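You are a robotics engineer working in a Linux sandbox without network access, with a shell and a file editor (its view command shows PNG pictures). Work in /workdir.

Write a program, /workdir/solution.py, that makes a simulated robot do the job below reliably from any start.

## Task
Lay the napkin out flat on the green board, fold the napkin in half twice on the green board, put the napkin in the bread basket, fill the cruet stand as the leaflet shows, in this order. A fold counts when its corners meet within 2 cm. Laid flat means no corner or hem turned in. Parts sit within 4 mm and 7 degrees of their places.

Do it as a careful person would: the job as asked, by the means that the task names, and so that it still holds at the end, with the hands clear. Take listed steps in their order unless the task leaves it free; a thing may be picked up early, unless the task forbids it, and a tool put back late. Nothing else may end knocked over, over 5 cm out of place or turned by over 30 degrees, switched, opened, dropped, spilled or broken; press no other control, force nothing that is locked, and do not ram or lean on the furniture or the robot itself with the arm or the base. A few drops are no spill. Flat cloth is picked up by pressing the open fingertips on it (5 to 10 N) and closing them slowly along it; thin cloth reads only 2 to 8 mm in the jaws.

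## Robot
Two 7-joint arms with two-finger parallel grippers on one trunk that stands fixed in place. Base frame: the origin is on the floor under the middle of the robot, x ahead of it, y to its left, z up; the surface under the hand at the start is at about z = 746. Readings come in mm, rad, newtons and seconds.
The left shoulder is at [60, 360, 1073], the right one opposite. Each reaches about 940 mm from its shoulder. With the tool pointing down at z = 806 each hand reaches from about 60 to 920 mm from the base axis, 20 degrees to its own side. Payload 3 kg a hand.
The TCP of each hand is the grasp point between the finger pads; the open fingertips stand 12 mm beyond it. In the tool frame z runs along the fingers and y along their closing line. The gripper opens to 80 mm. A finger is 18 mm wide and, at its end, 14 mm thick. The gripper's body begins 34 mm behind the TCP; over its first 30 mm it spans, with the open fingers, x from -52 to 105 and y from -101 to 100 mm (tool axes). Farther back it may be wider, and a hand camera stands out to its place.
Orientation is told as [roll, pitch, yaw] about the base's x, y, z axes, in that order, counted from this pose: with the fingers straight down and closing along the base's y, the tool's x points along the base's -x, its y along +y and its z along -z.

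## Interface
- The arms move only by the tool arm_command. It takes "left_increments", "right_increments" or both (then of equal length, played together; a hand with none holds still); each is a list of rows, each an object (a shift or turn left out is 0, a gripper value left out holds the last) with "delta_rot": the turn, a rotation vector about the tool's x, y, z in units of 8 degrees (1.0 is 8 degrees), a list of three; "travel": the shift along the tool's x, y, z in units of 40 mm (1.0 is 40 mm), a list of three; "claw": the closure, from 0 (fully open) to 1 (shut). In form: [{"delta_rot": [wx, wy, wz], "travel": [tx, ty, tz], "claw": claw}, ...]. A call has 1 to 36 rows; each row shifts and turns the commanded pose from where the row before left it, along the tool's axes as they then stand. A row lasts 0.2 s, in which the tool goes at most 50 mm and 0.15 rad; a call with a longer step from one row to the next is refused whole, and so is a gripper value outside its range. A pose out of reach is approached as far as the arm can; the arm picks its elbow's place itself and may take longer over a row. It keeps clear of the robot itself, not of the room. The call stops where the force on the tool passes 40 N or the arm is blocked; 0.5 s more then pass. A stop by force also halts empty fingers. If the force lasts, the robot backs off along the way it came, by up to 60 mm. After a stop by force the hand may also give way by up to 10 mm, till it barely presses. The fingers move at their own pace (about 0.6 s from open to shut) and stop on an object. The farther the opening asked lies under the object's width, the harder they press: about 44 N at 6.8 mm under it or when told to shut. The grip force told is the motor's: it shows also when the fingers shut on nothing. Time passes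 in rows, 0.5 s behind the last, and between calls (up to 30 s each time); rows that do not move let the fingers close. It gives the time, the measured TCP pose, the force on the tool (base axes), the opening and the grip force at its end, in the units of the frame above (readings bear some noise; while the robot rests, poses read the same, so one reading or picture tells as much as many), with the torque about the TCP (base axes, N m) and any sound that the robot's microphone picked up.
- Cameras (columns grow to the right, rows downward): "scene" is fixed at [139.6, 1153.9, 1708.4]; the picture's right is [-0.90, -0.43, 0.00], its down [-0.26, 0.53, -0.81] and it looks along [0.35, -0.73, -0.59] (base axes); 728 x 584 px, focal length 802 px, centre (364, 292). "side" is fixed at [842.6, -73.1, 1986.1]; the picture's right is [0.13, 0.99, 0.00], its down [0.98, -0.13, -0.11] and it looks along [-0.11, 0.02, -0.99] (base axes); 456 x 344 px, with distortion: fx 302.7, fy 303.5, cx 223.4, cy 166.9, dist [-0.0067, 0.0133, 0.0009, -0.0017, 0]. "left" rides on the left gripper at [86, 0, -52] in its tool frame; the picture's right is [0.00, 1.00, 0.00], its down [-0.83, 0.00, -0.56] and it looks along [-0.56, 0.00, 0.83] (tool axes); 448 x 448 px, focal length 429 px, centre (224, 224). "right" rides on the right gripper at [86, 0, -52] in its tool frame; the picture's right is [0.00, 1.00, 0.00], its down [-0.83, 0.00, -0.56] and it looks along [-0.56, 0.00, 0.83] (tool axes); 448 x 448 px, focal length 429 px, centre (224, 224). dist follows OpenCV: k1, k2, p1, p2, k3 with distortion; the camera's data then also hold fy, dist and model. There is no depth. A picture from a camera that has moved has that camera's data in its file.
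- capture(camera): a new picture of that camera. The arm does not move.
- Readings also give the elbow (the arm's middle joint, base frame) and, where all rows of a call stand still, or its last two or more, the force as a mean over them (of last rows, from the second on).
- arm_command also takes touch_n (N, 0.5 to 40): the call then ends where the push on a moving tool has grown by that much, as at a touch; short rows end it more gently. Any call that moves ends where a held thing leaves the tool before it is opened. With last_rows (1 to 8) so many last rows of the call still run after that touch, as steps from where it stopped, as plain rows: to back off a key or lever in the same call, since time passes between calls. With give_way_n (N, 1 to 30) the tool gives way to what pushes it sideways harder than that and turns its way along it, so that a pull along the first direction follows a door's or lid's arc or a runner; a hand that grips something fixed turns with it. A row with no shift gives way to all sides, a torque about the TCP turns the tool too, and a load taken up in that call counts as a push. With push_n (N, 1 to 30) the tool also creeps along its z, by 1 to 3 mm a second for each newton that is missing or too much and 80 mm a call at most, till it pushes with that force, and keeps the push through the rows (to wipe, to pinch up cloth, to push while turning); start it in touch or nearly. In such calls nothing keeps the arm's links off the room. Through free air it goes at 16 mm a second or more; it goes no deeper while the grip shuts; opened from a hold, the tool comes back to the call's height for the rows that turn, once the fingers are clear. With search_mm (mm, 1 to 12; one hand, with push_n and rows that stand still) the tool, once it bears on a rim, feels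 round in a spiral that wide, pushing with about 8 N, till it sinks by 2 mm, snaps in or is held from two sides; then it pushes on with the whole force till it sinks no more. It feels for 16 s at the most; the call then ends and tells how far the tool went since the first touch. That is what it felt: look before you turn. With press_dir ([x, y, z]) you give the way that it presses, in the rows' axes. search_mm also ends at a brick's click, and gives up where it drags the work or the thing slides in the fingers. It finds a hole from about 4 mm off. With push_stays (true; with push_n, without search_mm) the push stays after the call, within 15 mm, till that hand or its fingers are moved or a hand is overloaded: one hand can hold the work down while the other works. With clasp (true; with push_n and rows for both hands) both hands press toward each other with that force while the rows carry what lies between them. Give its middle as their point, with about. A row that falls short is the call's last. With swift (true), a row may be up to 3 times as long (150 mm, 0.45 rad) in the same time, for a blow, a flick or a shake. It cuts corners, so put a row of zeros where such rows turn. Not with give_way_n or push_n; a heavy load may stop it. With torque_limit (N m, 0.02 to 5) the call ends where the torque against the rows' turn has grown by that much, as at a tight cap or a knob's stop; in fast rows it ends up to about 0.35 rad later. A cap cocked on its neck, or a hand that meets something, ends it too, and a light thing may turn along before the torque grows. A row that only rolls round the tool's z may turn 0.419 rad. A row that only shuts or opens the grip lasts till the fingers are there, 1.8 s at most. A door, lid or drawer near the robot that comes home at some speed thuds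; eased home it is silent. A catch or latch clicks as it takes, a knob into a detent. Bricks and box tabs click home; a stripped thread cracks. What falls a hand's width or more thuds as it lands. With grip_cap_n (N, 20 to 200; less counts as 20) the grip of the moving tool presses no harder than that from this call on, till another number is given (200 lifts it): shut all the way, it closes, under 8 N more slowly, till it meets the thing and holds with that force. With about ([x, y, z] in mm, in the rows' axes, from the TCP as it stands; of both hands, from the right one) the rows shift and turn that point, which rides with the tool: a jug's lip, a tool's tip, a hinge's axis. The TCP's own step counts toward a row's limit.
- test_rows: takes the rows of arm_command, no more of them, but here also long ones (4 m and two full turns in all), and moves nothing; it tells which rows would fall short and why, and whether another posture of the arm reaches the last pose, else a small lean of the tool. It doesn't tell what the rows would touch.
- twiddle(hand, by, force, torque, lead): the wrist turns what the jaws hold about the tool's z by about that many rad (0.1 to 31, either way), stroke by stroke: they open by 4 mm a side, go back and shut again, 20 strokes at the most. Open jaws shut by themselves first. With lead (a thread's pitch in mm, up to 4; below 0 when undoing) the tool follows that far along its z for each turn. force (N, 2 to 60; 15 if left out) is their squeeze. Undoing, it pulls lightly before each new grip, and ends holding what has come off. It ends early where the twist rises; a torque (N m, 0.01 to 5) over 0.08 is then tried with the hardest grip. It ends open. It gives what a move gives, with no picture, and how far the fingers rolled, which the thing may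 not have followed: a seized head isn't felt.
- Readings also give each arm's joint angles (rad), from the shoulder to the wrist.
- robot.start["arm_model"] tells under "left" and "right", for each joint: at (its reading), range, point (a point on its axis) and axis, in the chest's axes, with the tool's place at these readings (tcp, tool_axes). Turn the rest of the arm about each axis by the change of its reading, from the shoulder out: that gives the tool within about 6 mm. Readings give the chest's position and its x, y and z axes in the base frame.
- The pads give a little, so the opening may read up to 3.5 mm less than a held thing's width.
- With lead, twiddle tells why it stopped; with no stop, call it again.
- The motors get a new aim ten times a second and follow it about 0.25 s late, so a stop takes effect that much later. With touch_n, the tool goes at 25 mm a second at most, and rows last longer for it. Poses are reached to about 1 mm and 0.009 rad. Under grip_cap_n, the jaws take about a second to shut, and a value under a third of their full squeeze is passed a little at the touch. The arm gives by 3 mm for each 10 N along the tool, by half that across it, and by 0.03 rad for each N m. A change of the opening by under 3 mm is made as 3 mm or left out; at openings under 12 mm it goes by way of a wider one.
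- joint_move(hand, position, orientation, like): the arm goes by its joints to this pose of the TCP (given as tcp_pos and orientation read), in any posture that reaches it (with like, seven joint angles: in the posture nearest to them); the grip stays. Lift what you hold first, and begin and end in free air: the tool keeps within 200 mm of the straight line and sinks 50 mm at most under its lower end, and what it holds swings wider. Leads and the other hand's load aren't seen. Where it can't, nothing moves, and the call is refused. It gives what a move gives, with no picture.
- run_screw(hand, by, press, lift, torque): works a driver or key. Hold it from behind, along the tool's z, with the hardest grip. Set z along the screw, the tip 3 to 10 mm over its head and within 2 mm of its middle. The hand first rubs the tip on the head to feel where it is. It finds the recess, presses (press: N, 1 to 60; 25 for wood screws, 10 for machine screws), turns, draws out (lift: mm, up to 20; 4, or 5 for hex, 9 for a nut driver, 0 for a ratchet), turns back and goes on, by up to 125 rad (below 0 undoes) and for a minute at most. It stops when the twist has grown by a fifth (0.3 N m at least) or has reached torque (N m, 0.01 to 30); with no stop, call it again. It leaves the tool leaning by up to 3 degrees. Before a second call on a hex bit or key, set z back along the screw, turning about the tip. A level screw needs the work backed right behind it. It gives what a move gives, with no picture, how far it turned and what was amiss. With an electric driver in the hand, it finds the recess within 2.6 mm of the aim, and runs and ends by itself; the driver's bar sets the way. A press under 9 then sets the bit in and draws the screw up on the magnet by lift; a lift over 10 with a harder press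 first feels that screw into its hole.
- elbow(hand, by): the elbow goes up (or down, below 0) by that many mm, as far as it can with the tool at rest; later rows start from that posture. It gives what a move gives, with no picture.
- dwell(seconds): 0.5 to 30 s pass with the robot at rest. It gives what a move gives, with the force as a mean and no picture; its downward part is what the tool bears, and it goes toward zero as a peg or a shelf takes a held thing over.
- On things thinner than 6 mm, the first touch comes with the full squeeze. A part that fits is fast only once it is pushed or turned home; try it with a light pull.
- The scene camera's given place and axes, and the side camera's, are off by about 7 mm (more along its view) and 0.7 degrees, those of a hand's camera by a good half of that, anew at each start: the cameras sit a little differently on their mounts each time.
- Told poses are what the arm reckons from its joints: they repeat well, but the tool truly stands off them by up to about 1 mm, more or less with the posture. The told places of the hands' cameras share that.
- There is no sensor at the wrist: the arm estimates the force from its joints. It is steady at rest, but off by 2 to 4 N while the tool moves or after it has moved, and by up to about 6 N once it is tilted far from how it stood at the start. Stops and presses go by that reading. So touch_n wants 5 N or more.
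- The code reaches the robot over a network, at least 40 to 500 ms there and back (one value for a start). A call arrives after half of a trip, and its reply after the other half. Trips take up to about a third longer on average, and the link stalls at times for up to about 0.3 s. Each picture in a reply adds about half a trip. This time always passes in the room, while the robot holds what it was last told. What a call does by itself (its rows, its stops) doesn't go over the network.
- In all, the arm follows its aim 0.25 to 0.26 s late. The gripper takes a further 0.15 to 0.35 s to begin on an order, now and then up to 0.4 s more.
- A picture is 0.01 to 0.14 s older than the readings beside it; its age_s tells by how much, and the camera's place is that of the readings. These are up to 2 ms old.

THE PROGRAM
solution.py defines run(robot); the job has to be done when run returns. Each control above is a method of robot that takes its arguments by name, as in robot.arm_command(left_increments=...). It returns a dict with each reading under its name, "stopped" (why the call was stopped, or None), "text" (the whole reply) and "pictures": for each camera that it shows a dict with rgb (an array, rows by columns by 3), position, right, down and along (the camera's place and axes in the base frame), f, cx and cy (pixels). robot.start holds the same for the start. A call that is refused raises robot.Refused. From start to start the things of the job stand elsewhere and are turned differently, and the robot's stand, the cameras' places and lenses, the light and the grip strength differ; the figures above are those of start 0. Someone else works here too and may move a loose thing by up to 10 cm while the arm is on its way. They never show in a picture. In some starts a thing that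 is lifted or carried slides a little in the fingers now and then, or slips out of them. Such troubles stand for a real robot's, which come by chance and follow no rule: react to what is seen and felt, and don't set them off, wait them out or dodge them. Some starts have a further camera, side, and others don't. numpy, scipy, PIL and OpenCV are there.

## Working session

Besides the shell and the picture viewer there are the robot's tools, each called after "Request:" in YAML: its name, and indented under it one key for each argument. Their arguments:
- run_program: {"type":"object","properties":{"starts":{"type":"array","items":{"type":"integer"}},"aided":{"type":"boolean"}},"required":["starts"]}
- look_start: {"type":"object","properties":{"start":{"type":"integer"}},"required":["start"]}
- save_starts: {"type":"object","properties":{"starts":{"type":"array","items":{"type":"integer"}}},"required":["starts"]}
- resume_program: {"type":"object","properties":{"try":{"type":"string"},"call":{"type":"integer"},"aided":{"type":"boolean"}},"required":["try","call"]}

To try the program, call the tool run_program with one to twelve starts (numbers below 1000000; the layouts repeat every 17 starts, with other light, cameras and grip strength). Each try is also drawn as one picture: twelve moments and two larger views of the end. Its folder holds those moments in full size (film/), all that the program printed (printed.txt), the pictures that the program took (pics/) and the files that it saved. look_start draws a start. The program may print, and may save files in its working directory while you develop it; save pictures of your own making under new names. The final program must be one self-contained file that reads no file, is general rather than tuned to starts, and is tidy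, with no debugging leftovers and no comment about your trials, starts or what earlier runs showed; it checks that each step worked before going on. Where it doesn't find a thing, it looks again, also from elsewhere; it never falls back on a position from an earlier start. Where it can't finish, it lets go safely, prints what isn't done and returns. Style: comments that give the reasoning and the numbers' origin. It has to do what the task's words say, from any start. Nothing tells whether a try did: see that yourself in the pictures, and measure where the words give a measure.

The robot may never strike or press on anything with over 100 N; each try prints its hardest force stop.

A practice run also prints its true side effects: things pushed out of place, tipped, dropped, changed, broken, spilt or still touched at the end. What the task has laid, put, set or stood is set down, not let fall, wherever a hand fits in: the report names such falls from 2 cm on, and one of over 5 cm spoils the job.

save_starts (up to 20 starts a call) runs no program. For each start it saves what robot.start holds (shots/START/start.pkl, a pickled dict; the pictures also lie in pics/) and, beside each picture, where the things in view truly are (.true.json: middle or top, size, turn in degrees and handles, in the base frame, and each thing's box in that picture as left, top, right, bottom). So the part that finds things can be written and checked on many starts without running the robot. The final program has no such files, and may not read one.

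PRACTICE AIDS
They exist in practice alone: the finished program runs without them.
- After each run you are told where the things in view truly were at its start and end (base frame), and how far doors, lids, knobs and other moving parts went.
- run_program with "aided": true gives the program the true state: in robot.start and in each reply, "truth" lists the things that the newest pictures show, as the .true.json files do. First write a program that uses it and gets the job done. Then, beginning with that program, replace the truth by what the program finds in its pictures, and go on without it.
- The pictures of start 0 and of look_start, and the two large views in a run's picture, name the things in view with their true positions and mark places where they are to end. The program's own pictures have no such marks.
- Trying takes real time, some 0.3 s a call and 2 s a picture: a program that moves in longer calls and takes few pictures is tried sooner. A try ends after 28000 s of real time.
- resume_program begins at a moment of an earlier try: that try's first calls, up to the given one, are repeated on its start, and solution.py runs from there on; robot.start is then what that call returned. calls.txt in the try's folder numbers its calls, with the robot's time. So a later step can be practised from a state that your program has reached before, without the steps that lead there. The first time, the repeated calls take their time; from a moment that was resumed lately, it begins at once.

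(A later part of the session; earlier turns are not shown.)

View /workdir/view/a.png

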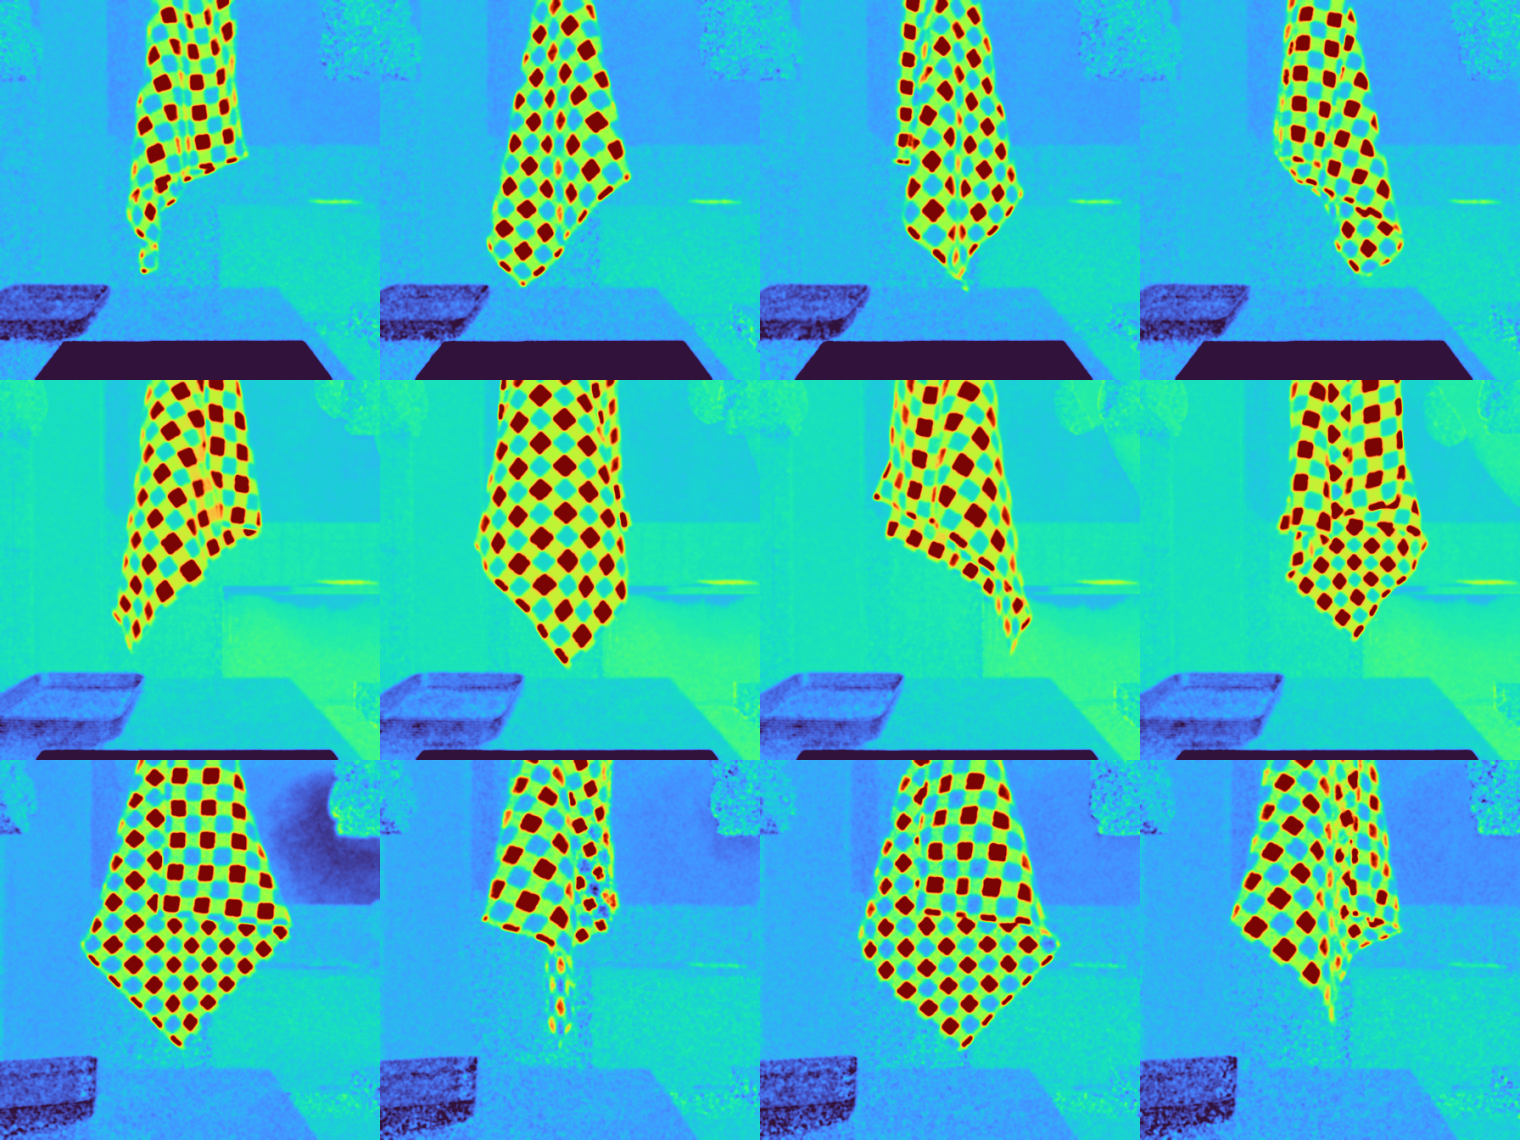

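```bash
cd /workdir; ls -la . src dev; wc -l src/*.py; cat src/a_motion.py src/b_camera.py
```

```text
.:
total 168
drwxr-xr-x  11 agent agent   4096 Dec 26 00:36 .
drwxr-xr-x  22 root  root    4096 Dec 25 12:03 ..
drwxr-xr-x   2 agent agent   4096 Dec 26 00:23 __pycache__
drwxr-xr-x   2 agent agent   4096 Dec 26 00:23 dev
drwxr-xr-x   2 agent agent   4096 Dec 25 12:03 pics
drwxr-xr-x 152 agent agent   4096 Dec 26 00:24 runs
drwxr-xr-x  19 agent agent   4096 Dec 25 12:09 shots
-rw-r--r--   1 agent agent 125289 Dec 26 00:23 solution.py
drwxr-xr-x   2 agent agent   4096 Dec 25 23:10 src
drwxr-xr-x   2 agent agent   4096 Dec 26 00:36 src_old1
drwxr-xr-x   3 agent agent   4096 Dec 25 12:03 start0
drwxr-xr-x   2 agent agent   4096 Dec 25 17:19 view

dev:
total 416
drwxr-xr-x  2 agent agent  4096 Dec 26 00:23 .
drwxr-xr-x 11 agent agent  4096 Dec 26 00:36 ..
-rw-r--r--  1 agent agent   628 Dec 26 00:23 a1.py
-rw-r--r--  1 agent agent  4525 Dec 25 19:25 arm0.py
-rw-r--r--  1 agent agent   585 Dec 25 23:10 b1.py
-rw-r--r--  1 agent agent   436 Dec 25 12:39 base.py
-rw-r--r--  1 agent agent   294 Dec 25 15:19 crop.py
-rw-r--r--  1 agent agent  3609 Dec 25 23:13 dbg.py
-rw-r--r--  1 agent agent   384 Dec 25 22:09 e1.py
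-rw-r--r--  1 agent agent   946 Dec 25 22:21 e2.py
-rw-r--r--  1 agent agent   338 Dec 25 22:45 e3.py
-rw-r--r--  1 agent agent   108 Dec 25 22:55 e4.py
-rwxr-xr-x  1 agent agent   192 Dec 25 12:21 exp.sh
-rw-r--r--  1 agent agent  1045 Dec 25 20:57 f1.py
-rw-r--r--  1 agent agent   762 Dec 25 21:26 f2.py
-rw-r--r--  1 agent agent  1095 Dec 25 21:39 f3.py
-rw-r--r--  1 agent agent  1029 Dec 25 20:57 fake.py
-rw-r--r--  1 agent agent  1512 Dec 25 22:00 k1.py
-rw-r--r--  1 agent agent  1894 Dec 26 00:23 known.py
-rwxr-xr-x  1 agent agent   230 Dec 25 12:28 last.sh
-rw-r--r--  1 agent agent  3315 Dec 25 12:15 lib0.py
-rwxr-xr-x  1 agent agent   372 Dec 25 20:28 log.sh
-rw-r--r--  1 agent agent   279 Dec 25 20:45 m0.py
-rw-r--r--  1 agent agent   298 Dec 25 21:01 m1.py
-rw-r--r--  1 agent agent  1719 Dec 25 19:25 m2.py
-rw-r--r--  1 agent agent  1710 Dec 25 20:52 m3.py
-rw-r--r--  1 agent agent   408 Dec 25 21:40 m4.py
-rw-r--r--  1 agent agent  1681 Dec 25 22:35 m5.py
-rw-r--r--  1 agent agent   430 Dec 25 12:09 mont.py
-rw-r--r--  1 agent agent   607 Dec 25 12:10 mont2.py
-rw-r--r--  1 agent agent   293 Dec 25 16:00 mount0.pkl
-rw-r--r--  1 agent agent   272 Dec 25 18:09 n0.py
-rw-r--r--  1 agent agent  1688 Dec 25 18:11 n1.py
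-rw-r--r--  1 agent agent   498 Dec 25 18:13 n2.py
-rw-r--r--  1 agent agent   257 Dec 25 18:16 n3.py
-rw-r--r--  1 agent agent 13327 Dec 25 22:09 old_fold.txt
-rw-r--r--  1 agent agent  3572 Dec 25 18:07 over.json
-rwxr-xr-x  1 agent agent   163 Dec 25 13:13 pics.sh
-rw-r--r--  1 agent agent   473 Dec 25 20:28 pst.py
-rwxr-xr-x  1 agent agent   415 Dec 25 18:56 show.sh
-rw-r--r--  1 agent agent   581 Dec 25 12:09 summ.py
-rw-r--r--  1 agent agent   689 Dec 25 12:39 t1.py
-rw-r--r--  1 agent agent   609 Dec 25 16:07 t2.py
-rw-r--r--  1 agent agent  1731 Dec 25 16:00 t3.py
-rw-r--r--  1 agent agent   827 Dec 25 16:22 t4.py
-rw-r--r--  1 agent agent   854 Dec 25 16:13 t5.py
-rw-r--r--  1 agent agent   662 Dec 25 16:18 t6.py
-rw-r--r--  1 agent agent  1099 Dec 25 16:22 t7.py
-rw-r--r--  1 agent agent   384 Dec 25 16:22 t8.py
-rw-r--r--  1 agent agent  1125 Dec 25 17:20 t9.py
-rw-r--r--  1 agent agent   945 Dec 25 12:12 tile.py
-rw-r--r--  1 agent agent   601 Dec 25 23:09 u1.py
-rw-r--r--  1 agent agent  1019 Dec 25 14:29 w1.py
-rw-r--r--  1 agent agent  1103 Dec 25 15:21 w2.py
-rw-r--r--  1 agent agent   562 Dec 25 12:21 x1.py
-rw-r--r--  1 agent agent  1447 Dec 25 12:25 x2.py
-rw-r--r--  1 agent agent  1401 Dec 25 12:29 x3.py
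-rw-r--r--  1 agent agent  1362 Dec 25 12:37 x4.py
-rw-r--r--  1 agent agent  1023 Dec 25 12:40 x5.py
-rw-r--r--  1 agent agent   656 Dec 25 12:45 x6.py
-rw-r--r--  1 agent agent  1321 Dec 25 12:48 x7.py
-rw-r--r--  1 agent agent  1123 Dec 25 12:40 x_common.py
-rw-r--r--  1 agent agent  1108 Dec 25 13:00 y1.py
-rw-r--r--  1 agent agent  1968 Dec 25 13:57 y10.py
-rw-r--r--  1 agent agent  1551 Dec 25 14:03 y11.py
-rw-r--r--  1 agent agent   405 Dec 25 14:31 y12.py
-rw-r--r--  1 agent agent  1537 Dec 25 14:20 y13.py
-rw-r--r--  1 agent agent  1405 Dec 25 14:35 y14.py
-rw-r--r--  1 agent agent  1331 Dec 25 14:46 y15.py
-rw-r--r--  1 agent agent   576 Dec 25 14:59 y16.py
-rw-r--r--  1 agent agent  1661 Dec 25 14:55 y17.py
-rw-r--r--  1 agent agent  1233 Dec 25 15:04 y18.py
-rw-r--r--  1 agent agent  2339 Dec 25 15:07 y19.py
-rw-r--r--  1 agent agent  1392 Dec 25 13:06 y2.py
-rw-r--r--  1 agent agent   664 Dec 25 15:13 y20.py
-rw-r--r--  1 agent agent  1111 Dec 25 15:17 y21.py
-rw-r--r--  1 agent agent  1392 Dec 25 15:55 y22.py
-rw-r--r--  1 agent agent   640 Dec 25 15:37 y23.py
-rw-r--r--  1 agent agent  1670 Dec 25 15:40 y24.py
-rw-r--r--  1 agent agent  1651 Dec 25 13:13 y3.py
-rw-r--r--  1 agent agent   909 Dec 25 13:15 y4.py
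-rw-r--r--  1 agent agent   590 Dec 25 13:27 y5.py
-rw-r--r--  1 agent agent  1186 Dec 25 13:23 y6.py
-rw-r--r--  1 agent agent   762 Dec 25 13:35 y7.py
-rw-r--r--  1 agent agent  1045 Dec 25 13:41 y8.py
-rw-r--r--  1 agent agent   384 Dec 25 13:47 y9.py
-rw-r--r--  1 agent agent  2155 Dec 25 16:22 y_common.py
-rw-r--r--  1 agent agent  2137 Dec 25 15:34 y_e.py
-rw-r--r--  1 agent agent  7270 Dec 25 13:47 y_pair.py
-rw-r--r--  1 agent agent  2183 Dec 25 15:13 y_s.py
-rw-r--r--  1 agent agent  8995 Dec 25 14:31 y_z.py
-rw-r--r--  1 agent agent  2329 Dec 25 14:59 y_z2.py
-rw-r--r--  1 agent agent  1369 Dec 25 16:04 z1.py
-rw-r--r--  1 agent agent  1057 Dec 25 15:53 z2.py
-rw-r--r--  1 agent agent   199 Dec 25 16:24 z3.py
-rw-r--r--  1 agent agent  1607 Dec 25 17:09 z4.py
-rw-r--r--  1 agent agent   858 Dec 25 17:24 z5.py

src:
total 140
drwxr-xr-x  2 agent agent  4096 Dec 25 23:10 .
drwxr-xr-x 11 agent agent  4096 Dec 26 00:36 ..
-rw-r--r--  1 agent agent  6668 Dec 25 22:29 a_motion.py
-rw-r--r--  1 agent agent  6170 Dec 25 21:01 b_camera.py
-rw-r--r--  1 agent agent  4007 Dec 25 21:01 c_body.py
-rw-r--r--  1 agent agent  7456 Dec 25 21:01 d_room.py
-rw-r--r--  1 agent agent 10720 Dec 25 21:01 e_survey.py
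-rw-r--r--  1 agent agent  8612 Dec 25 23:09 f_napkin.py
-rw-r--r--  1 agent agent 14589 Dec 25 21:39 g_handle.py
-rw-r--r--  1 agent agent 13326 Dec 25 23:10 h_spread.py
-rw-r--r--  1 agent agent 15915 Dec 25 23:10 h_then_fold.py
-rw-r--r--  1 agent agent 10978 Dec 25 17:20 i_parts.py
-rw-r--r--  1 agent agent 16192 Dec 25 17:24 j_cruet.py
-rw-r--r--  1 agent agent  1029 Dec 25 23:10 z_main.py
   166 src/a_motion.py
   140 src/b_camera.py
    85 src/c_body.py
   155 src/d_room.py
   197 src/e_survey.py
   146 src/f_napkin.py
   248 src/g_handle.py
   217 src/h_spread.py
   247 src/h_then_fold.py
   182 src/i_parts.py
   283 src/j_cruet.py
    28 src/z_main.py
  2094 total
import contextlib
import copy
import functools
import itertools
import math

import cv2
import numpy as np
from scipy import ndimage, optimize, signal
from scipy.spatial.transform import Rotation

HANDS = ("left", "right")
OUTWARD = {"left": 1, "right": -1}


class GiveUp(Exception):
    """A step cannot be finished."""


def other_hand(hand):
    return HANDS[hand == "left"]


def unit(v):
    v = np.asarray(v, float)
    return v / max(np.linalg.norm(v), 1e-9)


def heading(degrees):
    return np.array([math.cos(math.radians(degrees)), math.sin(math.radians(degrees))])


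def bearing(v):
    return math.degrees(math.atan2(v[1], v[0]))


def wrap(degrees, period=360.0):
    return (degrees + period / 2) % period - period / 2


def norm(v):
    return float(np.linalg.norm(v))


# ----------------------------------------------------------------------------- poses
# A pose is (x, y, z, yaw, lean_x, lean_y) in mm and degrees. The tool is turned by yaw
# about the vertical and then tipped so that its fingers point along the lean vector.
# Yaw is never wrapped, so a straight blend of two poses stays inside the wrist's range.

TOOL_DOWN = np.diag([-1.0, 1.0, -1.0])


def pose(xy, z, yaw=0.0, lean=(0.0, 0.0)):
    return np.array([xy[0], xy[1], z, yaw, lean[0], lean[1]], float)


def raised(p, dz):
    return p + [0, 0, dz, 0, 0, 0]


def blend(path, at):
    """Poses between the waypoints of a path; whole numbers are the waypoints themselves."""
    return np.column_stack([np.interp(at, np.arange(len(path)), column) for column in np.transpose(path)])


def axes(p):
    """The tool's axes as columns, for one pose or for an array of poses."""
    p = np.asarray(p, float)
    zero = np.zeros_like(p[..., 0])
    tip = Rotation.from_rotvec(np.stack([p[..., 5], -p[..., 4], zero], -1), degrees=True)
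    turn = Rotation.from_rotvec(np.stack([zero, zero, p[..., 3]], -1), degrees=True)
    return (tip * turn).as_matrix() @ TOOL_DOWN


def pose_from(position, tool_axes, near_yaw):
    z = tool_axes[:, 2]
    lean = unit(z[:2]) * math.degrees(math.atan2(norm(z[:2]), -z[2]))
    turn = axes(pose((0, 0), 0, 0, lean)).T @ tool_axes
    yaw = -math.degrees(math.atan2(turn[1, 0], turn[0, 0]))
    return pose(position, position[2], near_yaw + wrap(yaw - near_yaw), lean)


class Arms:
    """Turns waypoints into rows and keeps track of where the hands were sent."""

    def __init__(self, robot):
        self.robot = robot
        self.now = robot.start
        self.aim = {}
        for hand in HANDS:
            shoulder, *_, wrist = self.now[hand + "_joint angles"]
            self.aim[hand] = pose((0, 0), 0, math.degrees(wrist - shoulder) * (1 if hand == "left" else -1))
            self.aim[hand] = self.at(hand)

    def tool_axes(self, hand):
        return Rotation.from_euler("xyz", self.now[hand + "_orientation"]).as_matrix() @ TOOL_DOWN

    def at(self, hand):
        return pose_from(self.now[hand + "_tcp_pos"], self.tool_axes(hand), self.aim[hand][3])

    def width(self, hand):
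        return self.now[hand + "_grip_width"]

    def force(self, hand):
        return np.array(self.now[hand + "_ft_force"], float)

    def send(self, rows, **options):
        self.now = self.robot.arm_command(**{h + "_increments": r for h, r in rows.items()}, **options)
        return self.now["stopped"]

    def resync(self, hand):
        """After a stop the commanded pose is unknown: the arm gives 0.3 mm per N along the tool."""
        self.aim[hand] = raised(self.at(hand), -0.3 * max(self.force(hand)[2], 0.0))

    def move(self, paths, step=45.0, opening=None, **options):
        """Play one waypoint or a list of them for each hand, in step. Returns why it stopped, or None.

        The opening is one value, or a list with one for the start and one for each waypoint."""
        paths = {h: np.vstack([self.aim[h], p]) for h, p in paths.items()}
        legs = np.array([np.diff(p, axis=0) for p in paths.values()])
        turn = np.abs(legs[..., 3]) + np.linalg.norm(legs[..., 4:], axis=-1)
        # A row may turn 8.6 degrees; slow moves turn more slowly too.
        cost = np.maximum(np.linalg.norm(legs[..., :3], axis=-1) / step, turn / min(8.0, 2 + step / 5)).max(0)
        if np.all(np.abs(legs[..., [0, 1, 2, 4, 5]]) < 1e-6) and step >= 45:
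            cost = turn.max(0) / 22
        stations = np.r_[0, np.cumsum(np.maximum(cost, 1e-6))]
        times = np.linspace(0, stations[-1], math.ceil(stations[-1] - 1e-9) + 1)
        # The jaws follow their orders about 0.3 s later than the arm does, so they get them a row and a half sooner.
        claws = [{}] * len(times) if opening is None else [
            {"claw": 1 - w / 80} for w in np.interp(times + 1.5, stations, np.broadcast_to(opening, len(stations)))]
        tracks, rows = {}, {}
        for hand, path in paths.items():
            track = blend(path, np.interp(times, stations, np.arange(len(path))))
            frames = axes(track)
            back = frames[:-1].transpose(0, 2, 1)
            shifts = np.einsum("nij,nj->ni", back, np.diff(track[:, :3], axis=0)) / 40
            turns = Rotation.from_matrix(back @ frames[1:]).as_rotvec(degrees=True) / 8
            tracks[hand] = track
            rows[hand] = [{"travel": s.tolist(), "delta_rot": t.tolist(), **c} for s, t, c in zip(shifts, turns, claws[1:])]
        for first in range(0, len(times) - 1, 36):
            stopped = self.send({h: r[first:first + 36] for h, r in rows.items()}, **options)
            for hand, track in tracks.items():
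                self.aim[hand] = track[min(first + 36, len(times) - 1)]
                miss = self.at(hand) - self.aim[hand]
                if norm(miss[:3]) > 12 or norm(miss[3:]) > 4:
                    stopped = stopped or f"the {hand} hand fell short by {norm(miss[:3]):.0f} mm"
            for hand in tracks:
                miss = self.at(hand) - self.aim[hand]
                if stopped or "push_n" in options:
                    self.resync(hand)
                elif norm(self.force(hand)) < 4.5 and (norm(miss[:3]) > 1.6 or norm(miss[3:]) > 0.8):
                    self.aim[hand] = self.at(hand)
            if stopped:
                return stopped
        return None

    def grip(self, hands, openings, **options):
        """Drive the jaws through a list of openings (mm) with the tools at rest."""
        stopped = self.send({h: [{"claw": 1 - w / 80} for w in openings] for h in hands}, **options)
        if stopped or "push_n" in options:
            for hand in hands:
                self.resync(hand)
        return stopped

    def wait(self, seconds):
        self.now = self.robot.dwell(seconds=seconds)


# ----------------------------------------------------------------------------- cameras

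CAMERA_AT = np.array([86.0, 0.0, -52.0])    # on the hand, in tool axes
CAMERA_TILT = 34.3                          # degrees between its view and the fingers


def camera_pose(target, distance, yaw, slant=0.0):
    """The pose that sees a point from that far, from straight above or slanted forward by some degrees."""
    p = pose((0, 0), 0, yaw, heading(yaw) * (slant - CAMERA_TILT))
    along = np.r_[heading(yaw) * math.sin(math.radians(slant)), -math.cos(math.radians(slant))]
    p[:3] = np.asarray(target, float) - along * distance - axes(p) @ CAMERA_AT
    return p


def on_level(xy, z):
    xy = np.asarray(xy, float)
    return np.concatenate([xy, np.broadcast_to(z, xy.shape[:-1])[..., None]], -1)


def sample(image, pixels):
    """Bilinear values of an image at an array of (column, row) places."""
    where = [pixels[..., 1], pixels[..., 0]]
    if image.ndim == 2:
        return ndimage.map_coordinates(image.astype(np.float32), where, order=1, mode="nearest")
    return np.stack([sample(image[..., k], pixels) for k in range(image.shape[2])], -1)


def redness(rgb):
    """About -0.2 on the board, 0.1 on the table and on white checks, 0.55 on red checks."""
    rgb = np.asarray(rgb, np.float32)
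    return (rgb[..., 0] - rgb[..., 1]) / (rgb[..., 0] + rgb[..., 1] + 8)


def pinkness(rgb):
    """Free of shading and nearly of colour cast: -0.6 on the board, 0 on the table, 0.2 on pink and 0.9 on red checks."""
    return np.log(np.maximum(rgb, 0) + 12) @ np.array([1, -2, 1], np.float32)


def is_green(rgb):
    """The board's green; the oil is a yellow green with as much red in it as green."""
    rgb = np.asarray(rgb, np.float32)
    return (redness(rgb) < -0.09) & (rgb[..., 2] > 0.4 * rgb[..., 1]) & (rgb[..., 2] < 0.97 * rgb[..., 1])


def disc(radius):
    size = 2 * round(radius) + 1
    return cv2.getStructuringElement(cv2.MORPH_ELLIPSE, (size, size))


def opened(mask, radius):
    return cv2.morphologyEx(mask.astype(np.uint8), cv2.MORPH_OPEN, disc(radius)) > 0


def closed(mask, radius):
    return cv2.morphologyEx(mask.astype(np.uint8), cv2.MORPH_CLOSE, disc(radius)) > 0


def grown(mask, radius):
    return cv2.dilate(mask.astype(np.uint8), disc(radius)) > 0


def largest(mask):
    labels, count = ndimage.label(mask)
    return labels == 1 + np.argmax(np.bincount(labels.ravel())[1:]) if count else mask


class View:
    """A picture with its pinhole camera. `seen` leaves out what the hand's own fingers cover."""

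    def __init__(self, picture, mount=np.zeros(6), opening=None):
        self.rgb = np.asarray(picture["rgb"])
        self.focal = picture["f"]
        self.centre = np.array([picture["cx"], picture["cy"]]) - 0.5
        self.told_position = np.array(picture["position"], float)
        self.told_frame = np.column_stack([picture[k] for k in ("right", "down", "along")])
        self.correct(mount)
        self.seen = np.ones(self.rgb.shape[:2], bool)
        if opening is not None:
            # The fingertips are about 100 mm from the lens and show below row 335 of 448.
            rows, columns = np.indices(self.seen.shape)
            aside = np.abs(columns - self.centre[0]) / self.focal * 100 - opening / 2
            self.seen = (rows < 0.72 * len(rows)) | (aside < -12) | (aside > 30)

    def correct(self, mount):
        """Apply the mount's error: a shift (mm) and a turn (degrees), both in the camera's own axes."""
        self.position = self.told_position + self.told_frame @ mount[:3]
        self.frame = self.told_frame @ Rotation.from_rotvec(mount[3:], degrees=True).as_matrix()

    def project(self, points):
        local = (np.asarray(points, float) - self.position) @ self.frame
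        return local[..., :2] / np.maximum(local[..., 2:], 1e-3) * self.focal + self.centre

    def rays(self, pixels):
        flat = (np.asarray(pixels, float) - self.centre) / self.focal
        return np.concatenate([flat, np.ones_like(flat[..., :1])], -1) @ self.frame.T

    def locate(self, pixels, z):
        """Where the pixels' rays meet a level."""
        rays = self.rays(pixels)
        return (self.position + rays * ((z - self.position[2]) / np.minimum(rays[..., 2:], -1e-3)))[..., :2]

    def shows(self, points):
        pixels = np.round(self.project(points)).astype(int)
        inner = np.clip(pixels, 1, np.array(self.seen.shape[::-1]) - 2)
        return (inner == pixels).all(-1) & self.seen[inner[..., 1], inner[..., 0]]

    def hide(self, points):
        """Leave out what a solid with these corner points covers."""
        points = np.asarray(points, float)
        depth = (points - self.position) @ self.frame[:, 2] - 30
        ahead, behind = points[depth > 0], points[depth <= 0]
        if not len(ahead):
            return
        # What reaches behind the lens is cut off just before it.
        part = (depth[depth > 0, None] / (depth[depth > 0, None] - depth[depth <= 0]))[..., None]
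        points = np.vstack([ahead, (ahead[:, None] + part * (behind - ahead[:, None])).reshape(-1, 3)])
        cover = np.zeros(self.seen.shape, np.uint8)
        cv2.fillConvexPoly(cover, cv2.convexHull(self.project(points).round().astype(np.int32)), 1)
        self.seen = self.seen & ~grown(cover, 2)

    def colours(self, points):
        return sample(self.rgb, self.project(points))


class Plan:
    """One level of a view, redrawn from straight above: columns along x, rows along y, `scale` pixels a mm."""

    def __init__(self, view, centre, half, z, scale=1.0):
        self.view, self.origin, self.scale = view, np.subtract(centre, half), scale
        rows, columns = np.indices((round(2 * half * scale),) * 2)
        self.xy = self.origin + np.stack([columns, rows], -1) / scale
        points = on_level(self.xy, z)
        self.rgb = cv2.remap(view.rgb, view.project(points).astype(np.float32), None, cv2.INTER_CUBIC,
                             borderMode=cv2.BORDER_REPLICATE).astype(np.float32)
        self.seen = view.shows(points)

    def at(self, image, xy):
        return sample(image, (np.asarray(xy, float) - self.origin) * self.scale)
```

```bash
cd /workdir; cat src/c_body.py src/d_room.py
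```

```text
# ----------------------------------------------------------------------------- reach and clearance

SHOULDER = {"left": np.array([60.0, 360.0, 1073.0]), "right": np.array([60.0, -360.0, 1073.0])}
ARM_SPAN = 719.0        # shoulder to wrist centre with the arm straight, from the arm model
ARM_FOLDED = 230.0      # the same with the elbow 5 degrees from its end
WRIST_BACK = 207.0      # the wrist centre lies this far behind the TCP ...
WRIST_ASIDE = 88.0      # ... and this far off the tool's axis, toward the shoulder
# Joint 7 turns from -209 to 119 degrees (mirrored on the right); 15 degrees are kept in hand.
YAW_RANGE = {"left": (-194.0, 104.0), "right": (-104.0, 194.0)}


def wrist_centres(hand, poses):
    z = axes(poses)[..., 2]
    on_axis = poses[..., :3] - WRIST_BACK * z
    home = SHOULDER[hand] - on_axis
    home -= z * (home * z).sum(-1, keepdims=True)
    return on_axis + WRIST_ASIDE * home / np.linalg.norm(home, axis=-1, keepdims=True)


def reach_left(hand, poses):
    """How many mm of reach are to spare at each pose; none at all where the wrist cannot turn that far."""
    poses = np.asarray(poses, float)
    arm = wrist_centres(hand, poses) - SHOULDER[hand]
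    turn = poses[..., 3] - np.degrees(np.arctan2(arm[..., 1], arm[..., 0]))
    low, high = YAW_RANGE[hand]
    far = np.linalg.norm(arm, axis=-1)
    spare = np.minimum(ARM_SPAN - far, far - ARM_FOLDED)
    return np.where((turn < low) | (turn > high), -1000.0, spare)


def box_points(x, y, z, pitch):
    """Points on the faces of a box given by its three ranges."""
    ticks = [np.linspace(a, b, max(2, math.ceil(abs(b - a) / pitch) + 1)) for a, b in (x, y, z)]
    grid = np.stack(np.meshgrid(*ticks, indexing="ij"), -1)
    inner = np.zeros(grid.shape[:3], bool)
    inner[1:-1, 1:-1, 1:-1] = True
    return grid[~inner]


def finger_points(opening):
    """The pads are 18 x 14 mm; toward the body the fingers bend outward by 12 mm."""
    half = opening / 2
    finger = np.vstack([box_points((-9, 9), (half, half + 14), (-6, 12), 6),
                        box_points((-10, 10), (half + 10, half + 20), (-15, -15), 6),
                        box_points((-11, 11), (half + 12, half + 26), (-34, -24), 8)])
    return np.vstack([finger, finger * [1, -1, 1]])


def body_points():
    """The gripper behind the fingers, as measured in pictures of one hand taken by the other."""
    around = np.array([heading(a) for a in range(0, 360, 20)])
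    parts = [box_points((-20, 20), (-102, 102), (-62, -34), 10),
             box_points((-27, 27), (-102, 102), (-122, -76), 16),
             box_points((-52, -25), (-16, 16), (-90, -54), 10),
             box_points((76, 110), (-16, 16), (-93, -58), 11)]
    parts += [box_points((x, x), (-8, 8), (-122 + 0.45 * x, -106 + 0.45 * x), 16) for x in range(30, 80, 10)]
    parts += [np.column_stack([around * radius, np.full(len(around), z)])
              for radius, z in ((46, -120), (90, -125), (90, -155), (46, -190), (60, -230), (60, -300))]
    return np.vstack(parts)


BODY = body_points()


def hand_points(poses, points):
    poses = np.asarray(poses, float)
    return poses[..., None, :3] + points @ np.swapaxes(axes(poses), -1, -2)


def arm_points(hand, p):
    """A coarse outline of hand, wrist and forearm, as centres and radii of balls."""
    tool = np.array([[0, y, z] for y in (-75, -25, 25, 75) for z in (-55, -95)] +
                    [[0, 0, -5], [93, 0, -75], [-35, 0, -72], [0, 0, -150], [0, 0, -210], [0, 0, -260]], float)
    radii = [33] * 8 + [30, 25, 25, 85, 55, 55] + [85, 70, 70]
    wrist = wrist_centres(hand, p)
    elbow = (wrist + SHOULDER[hand]) / 2 + [0, 0, 180]
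    forearm = [wrist + (elbow - wrist) * k for k in (0, 0.3, 0.6)]
    return np.vstack([hand_points(p, tool), forearm]), np.array(radii, float)


def gap_between_arms(left, right):
    (a, ra), (b, rb) = arm_points("left", left), arm_points("right", right)
    return float((np.linalg.norm(a[:, None] - b[None], axis=-1) - ra[:, None] - rb[None]).min())


# ----------------------------------------------------------------------------- obstacles and paths

BOARD_Z = 746.0             # the top of the board, as the task gives it
TABLE_Z = BOARD_Z - 6       # the board is 6 mm thick
REST = {"left": pose((360, 500), 1090), "right": pose((360, -500), 1090)}
ELBOW_UP = [0.0, 0.0, 0.0, 2.1, 0.0, 1.06, 0.0]     # joint angles of an arm that lies in one upright plane


def rotation(degrees):
    return np.column_stack([heading(degrees), heading(degrees + 90)])


def outside(*excess):
    """Signed distance from a solid, given by how far each of its bounds is passed."""
    return np.sqrt(sum(np.maximum(e, 0) ** 2 for e in excess)) + np.minimum(np.maximum.reduce(excess), 0)


class Block:
    """An upright box that stands on the table."""

    def __init__(self, centre, yaw, half, top):
        self.centre, self.yaw, self.half, self.top = np.array(centre, float), yaw, np.array(half, float), top

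    def local(self, points):
        return (np.asarray(points, float)[..., :2] - self.centre) @ rotation(self.yaw)

    def world(self, local):
        return self.centre + np.asarray(local, float) @ rotation(self.yaw).T

    def covers(self, xy, margin=0.0):
        return np.all(np.abs(self.local(xy)) < self.half + margin, -1)

    def corners(self):
        return self.world(self.half * [[1, 1], [-1, 1], [-1, -1], [1, -1]])

    def distance(self, points):
        beyond = np.abs(self.local(points)) - self.half
        return outside(beyond[..., 0], beyond[..., 1], points[..., 2] - self.top)


class Basket(Block):
    """An open box with walls 15 mm thick."""

    def distance(self, points):
        beyond = (np.abs(self.local(points)) - self.half).max(-1)
        return outside(beyond, -15 - beyond, points[..., 2] - self.top)


class Post:
    """An upright cylinder that stands on the table."""

    def __init__(self, centre, radius, top):
        self.centre, self.radius, self.top = np.array(centre, float), radius, top

    def distance(self, points):
        return outside(np.linalg.norm(points[..., :2] - self.centre, axis=-1) - self.radius, points[..., 2] - self.top)


class Leaflet:
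    """The leaflet, 265 mm high, leans back by 27 degrees from its foot. It stands behind the board's left half."""

    def __init__(self, board, gap=0.0, turn=0.0):
        self.foot = Block(board.world((board.half[0] + gap, 310)), board.yaw + turn, (0, 0), TABLE_Z)

    def distance(self, points):
        ahead, aside = np.moveaxis(self.foot.local(points), -1, 0)
        face = (points[..., 2] - TABLE_Z) * math.sin(0.45) - ahead * math.cos(0.45)
        return outside(face, -350 - aside, points[..., 2] - (TABLE_Z + 270))


class Planner(Arms):
    """Arms that find their way round what stands on the table, and round each other."""

    def __init__(self, robot):
        super().__init__(robot)
        self.obstacles = []
        self.load = np.zeros((0, 3))    # outline of what is carried, in the tool's axes
        self.held = {}                  # the hands that hold the cloth, with their pinches

    def clearance(self, poses, opening, obstacles=None):
        """The least gap between the hand and the room, for each pose. Fingertips may touch the table."""
        points = hand_points(poses, np.vstack([BODY, self.load, finger_points(opening)]))
        gap = points[..., :len(BODY) + len(self.load), 2].min(-1) - BOARD_Z
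        for obstacle in self.obstacles if obstacles is None else obstacles:
            gap = np.minimum(gap, obstacle.distance(points).min(-1))
        return gap

    def passable(self, paths, opening, start=None):
        tracks = {}
        for hand in HANDS:
            path = np.vstack([(start or self.aim)[hand], *paths.get(hand, [])])
            tracks[hand] = blend(path, np.linspace(0, len(path) - 1, 43))
            if hand in paths:
                gap = self.clearance(tracks[hand], max(opening or 0, self.width(hand)))
                reach = reach_left(hand, tracks[hand])
                if gap.min() < min(15, gap[0] - 1, gap[-1] - 1) or reach.min() < min(5, reach[0] - 1, reach[-1] - 1):
                    return False
        gap = [gap_between_arms(*pair) for pair in zip(tracks["left"][::3], tracks["right"][::3])]
        return min(gap) >= min(20, gap[0] - 1, max(gap[-1] - 1, 0))

    def route(self, goals, opening):
        """The lowest clear way to the goals: straight, in a bow round the shoulder, or up, across and down."""
        ways = [{hand: [goal] for hand, goal in goals.items()}]
        for near in (0.5, 0.8, 0.2):
            ways.append({h: [self.aim[h] + (goal - self.aim[h]) * near + [130, 0, 0, 0, 0, 0], goal] for h, goal in goals.items()})
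        # The high ways are drawn in toward the rest if the reach is short.
        for pull, height in itertools.product((0.0, 0.12, 0.3), (850, 920, 990, 1060, 1130)):
            ways.append({})
            for hand, goal in goals.items():
                ends = [raised(p, max(0.0, height - p[2])) for p in (self.aim[hand], goal)]
                for end in ends:
                    end[:2] += pull * (REST[hand][:2] - end[:2])
                ways[-1][hand] = ends + [goal]
        return next((way for way in ways if self.passable(way, opening)), None)

    def lift_elbow(self, hand):
        """The elbow wanders aside as the tool turns, into the other arm's way. Joints 2 and 3 tell how far."""
        joints = self.now[hand + "_joint angles"]
        if abs(math.sin(joints[1]) * math.sin(joints[2])) > 0.17:
            self.now = self.robot.elbow(hand=hand, by=300)

    def wound_up(self, hand):
        """Passing the upright, the upper arm may wind round by half a turn and come near the ends of its joints."""
        empty = hand not in self.held and not len(self.load)
        return empty and abs(self.now[hand + "_joint angles"][2]) > 1.3

    def unwind(self, hand):
        """A move by the joints strays from its line, so it is made only high above everything."""
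        for goal in (self.aim[hand], REST[hand]):
            if self.wound_up(hand) and goal[2] > 1080 and (way := self.route({hand: goal}, None)):
                self.move(way)
                if self.at(hand)[2] > 1060:
                    with contextlib.suppress(self.robot.Refused):
                        angles = Rotation.from_matrix(axes(goal) @ TOOL_DOWN).as_euler("xyz")
                        self.now = self.robot.joint_move(hand=hand, position=goal[:3].tolist(), orientation=angles.tolist(), like=ELBOW_UP)
                        self.aim[hand] = goal.copy()
                    debug("unwind", hand, goal, self.now[hand + "_joint angles"], self.at(hand) - goal)

    def go(self, goals, opening=None, step=45.0):
        """Travel through free air. An empty hand that is in the way goes to its rest first."""
        for _ in range(2):
            for hand in goals:
                self.unwind(hand)
            way = self.route(goals, opening)
            for hand in sorted(set(HANDS) - set(self.held), key=lambda h: (h in goals, h)):
                if way is None and (aside := self.route({hand: REST[hand]}, None)) and not self.move(aside, step):
                    way = self.route(goals, opening)
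            stopped = "no clear way" if way is None else self.move(way, step, opening)
            if not any(map(self.wound_up, goals)):
                break
        for hand in goals:
            self.lift_elbow(hand)
        return stopped
```

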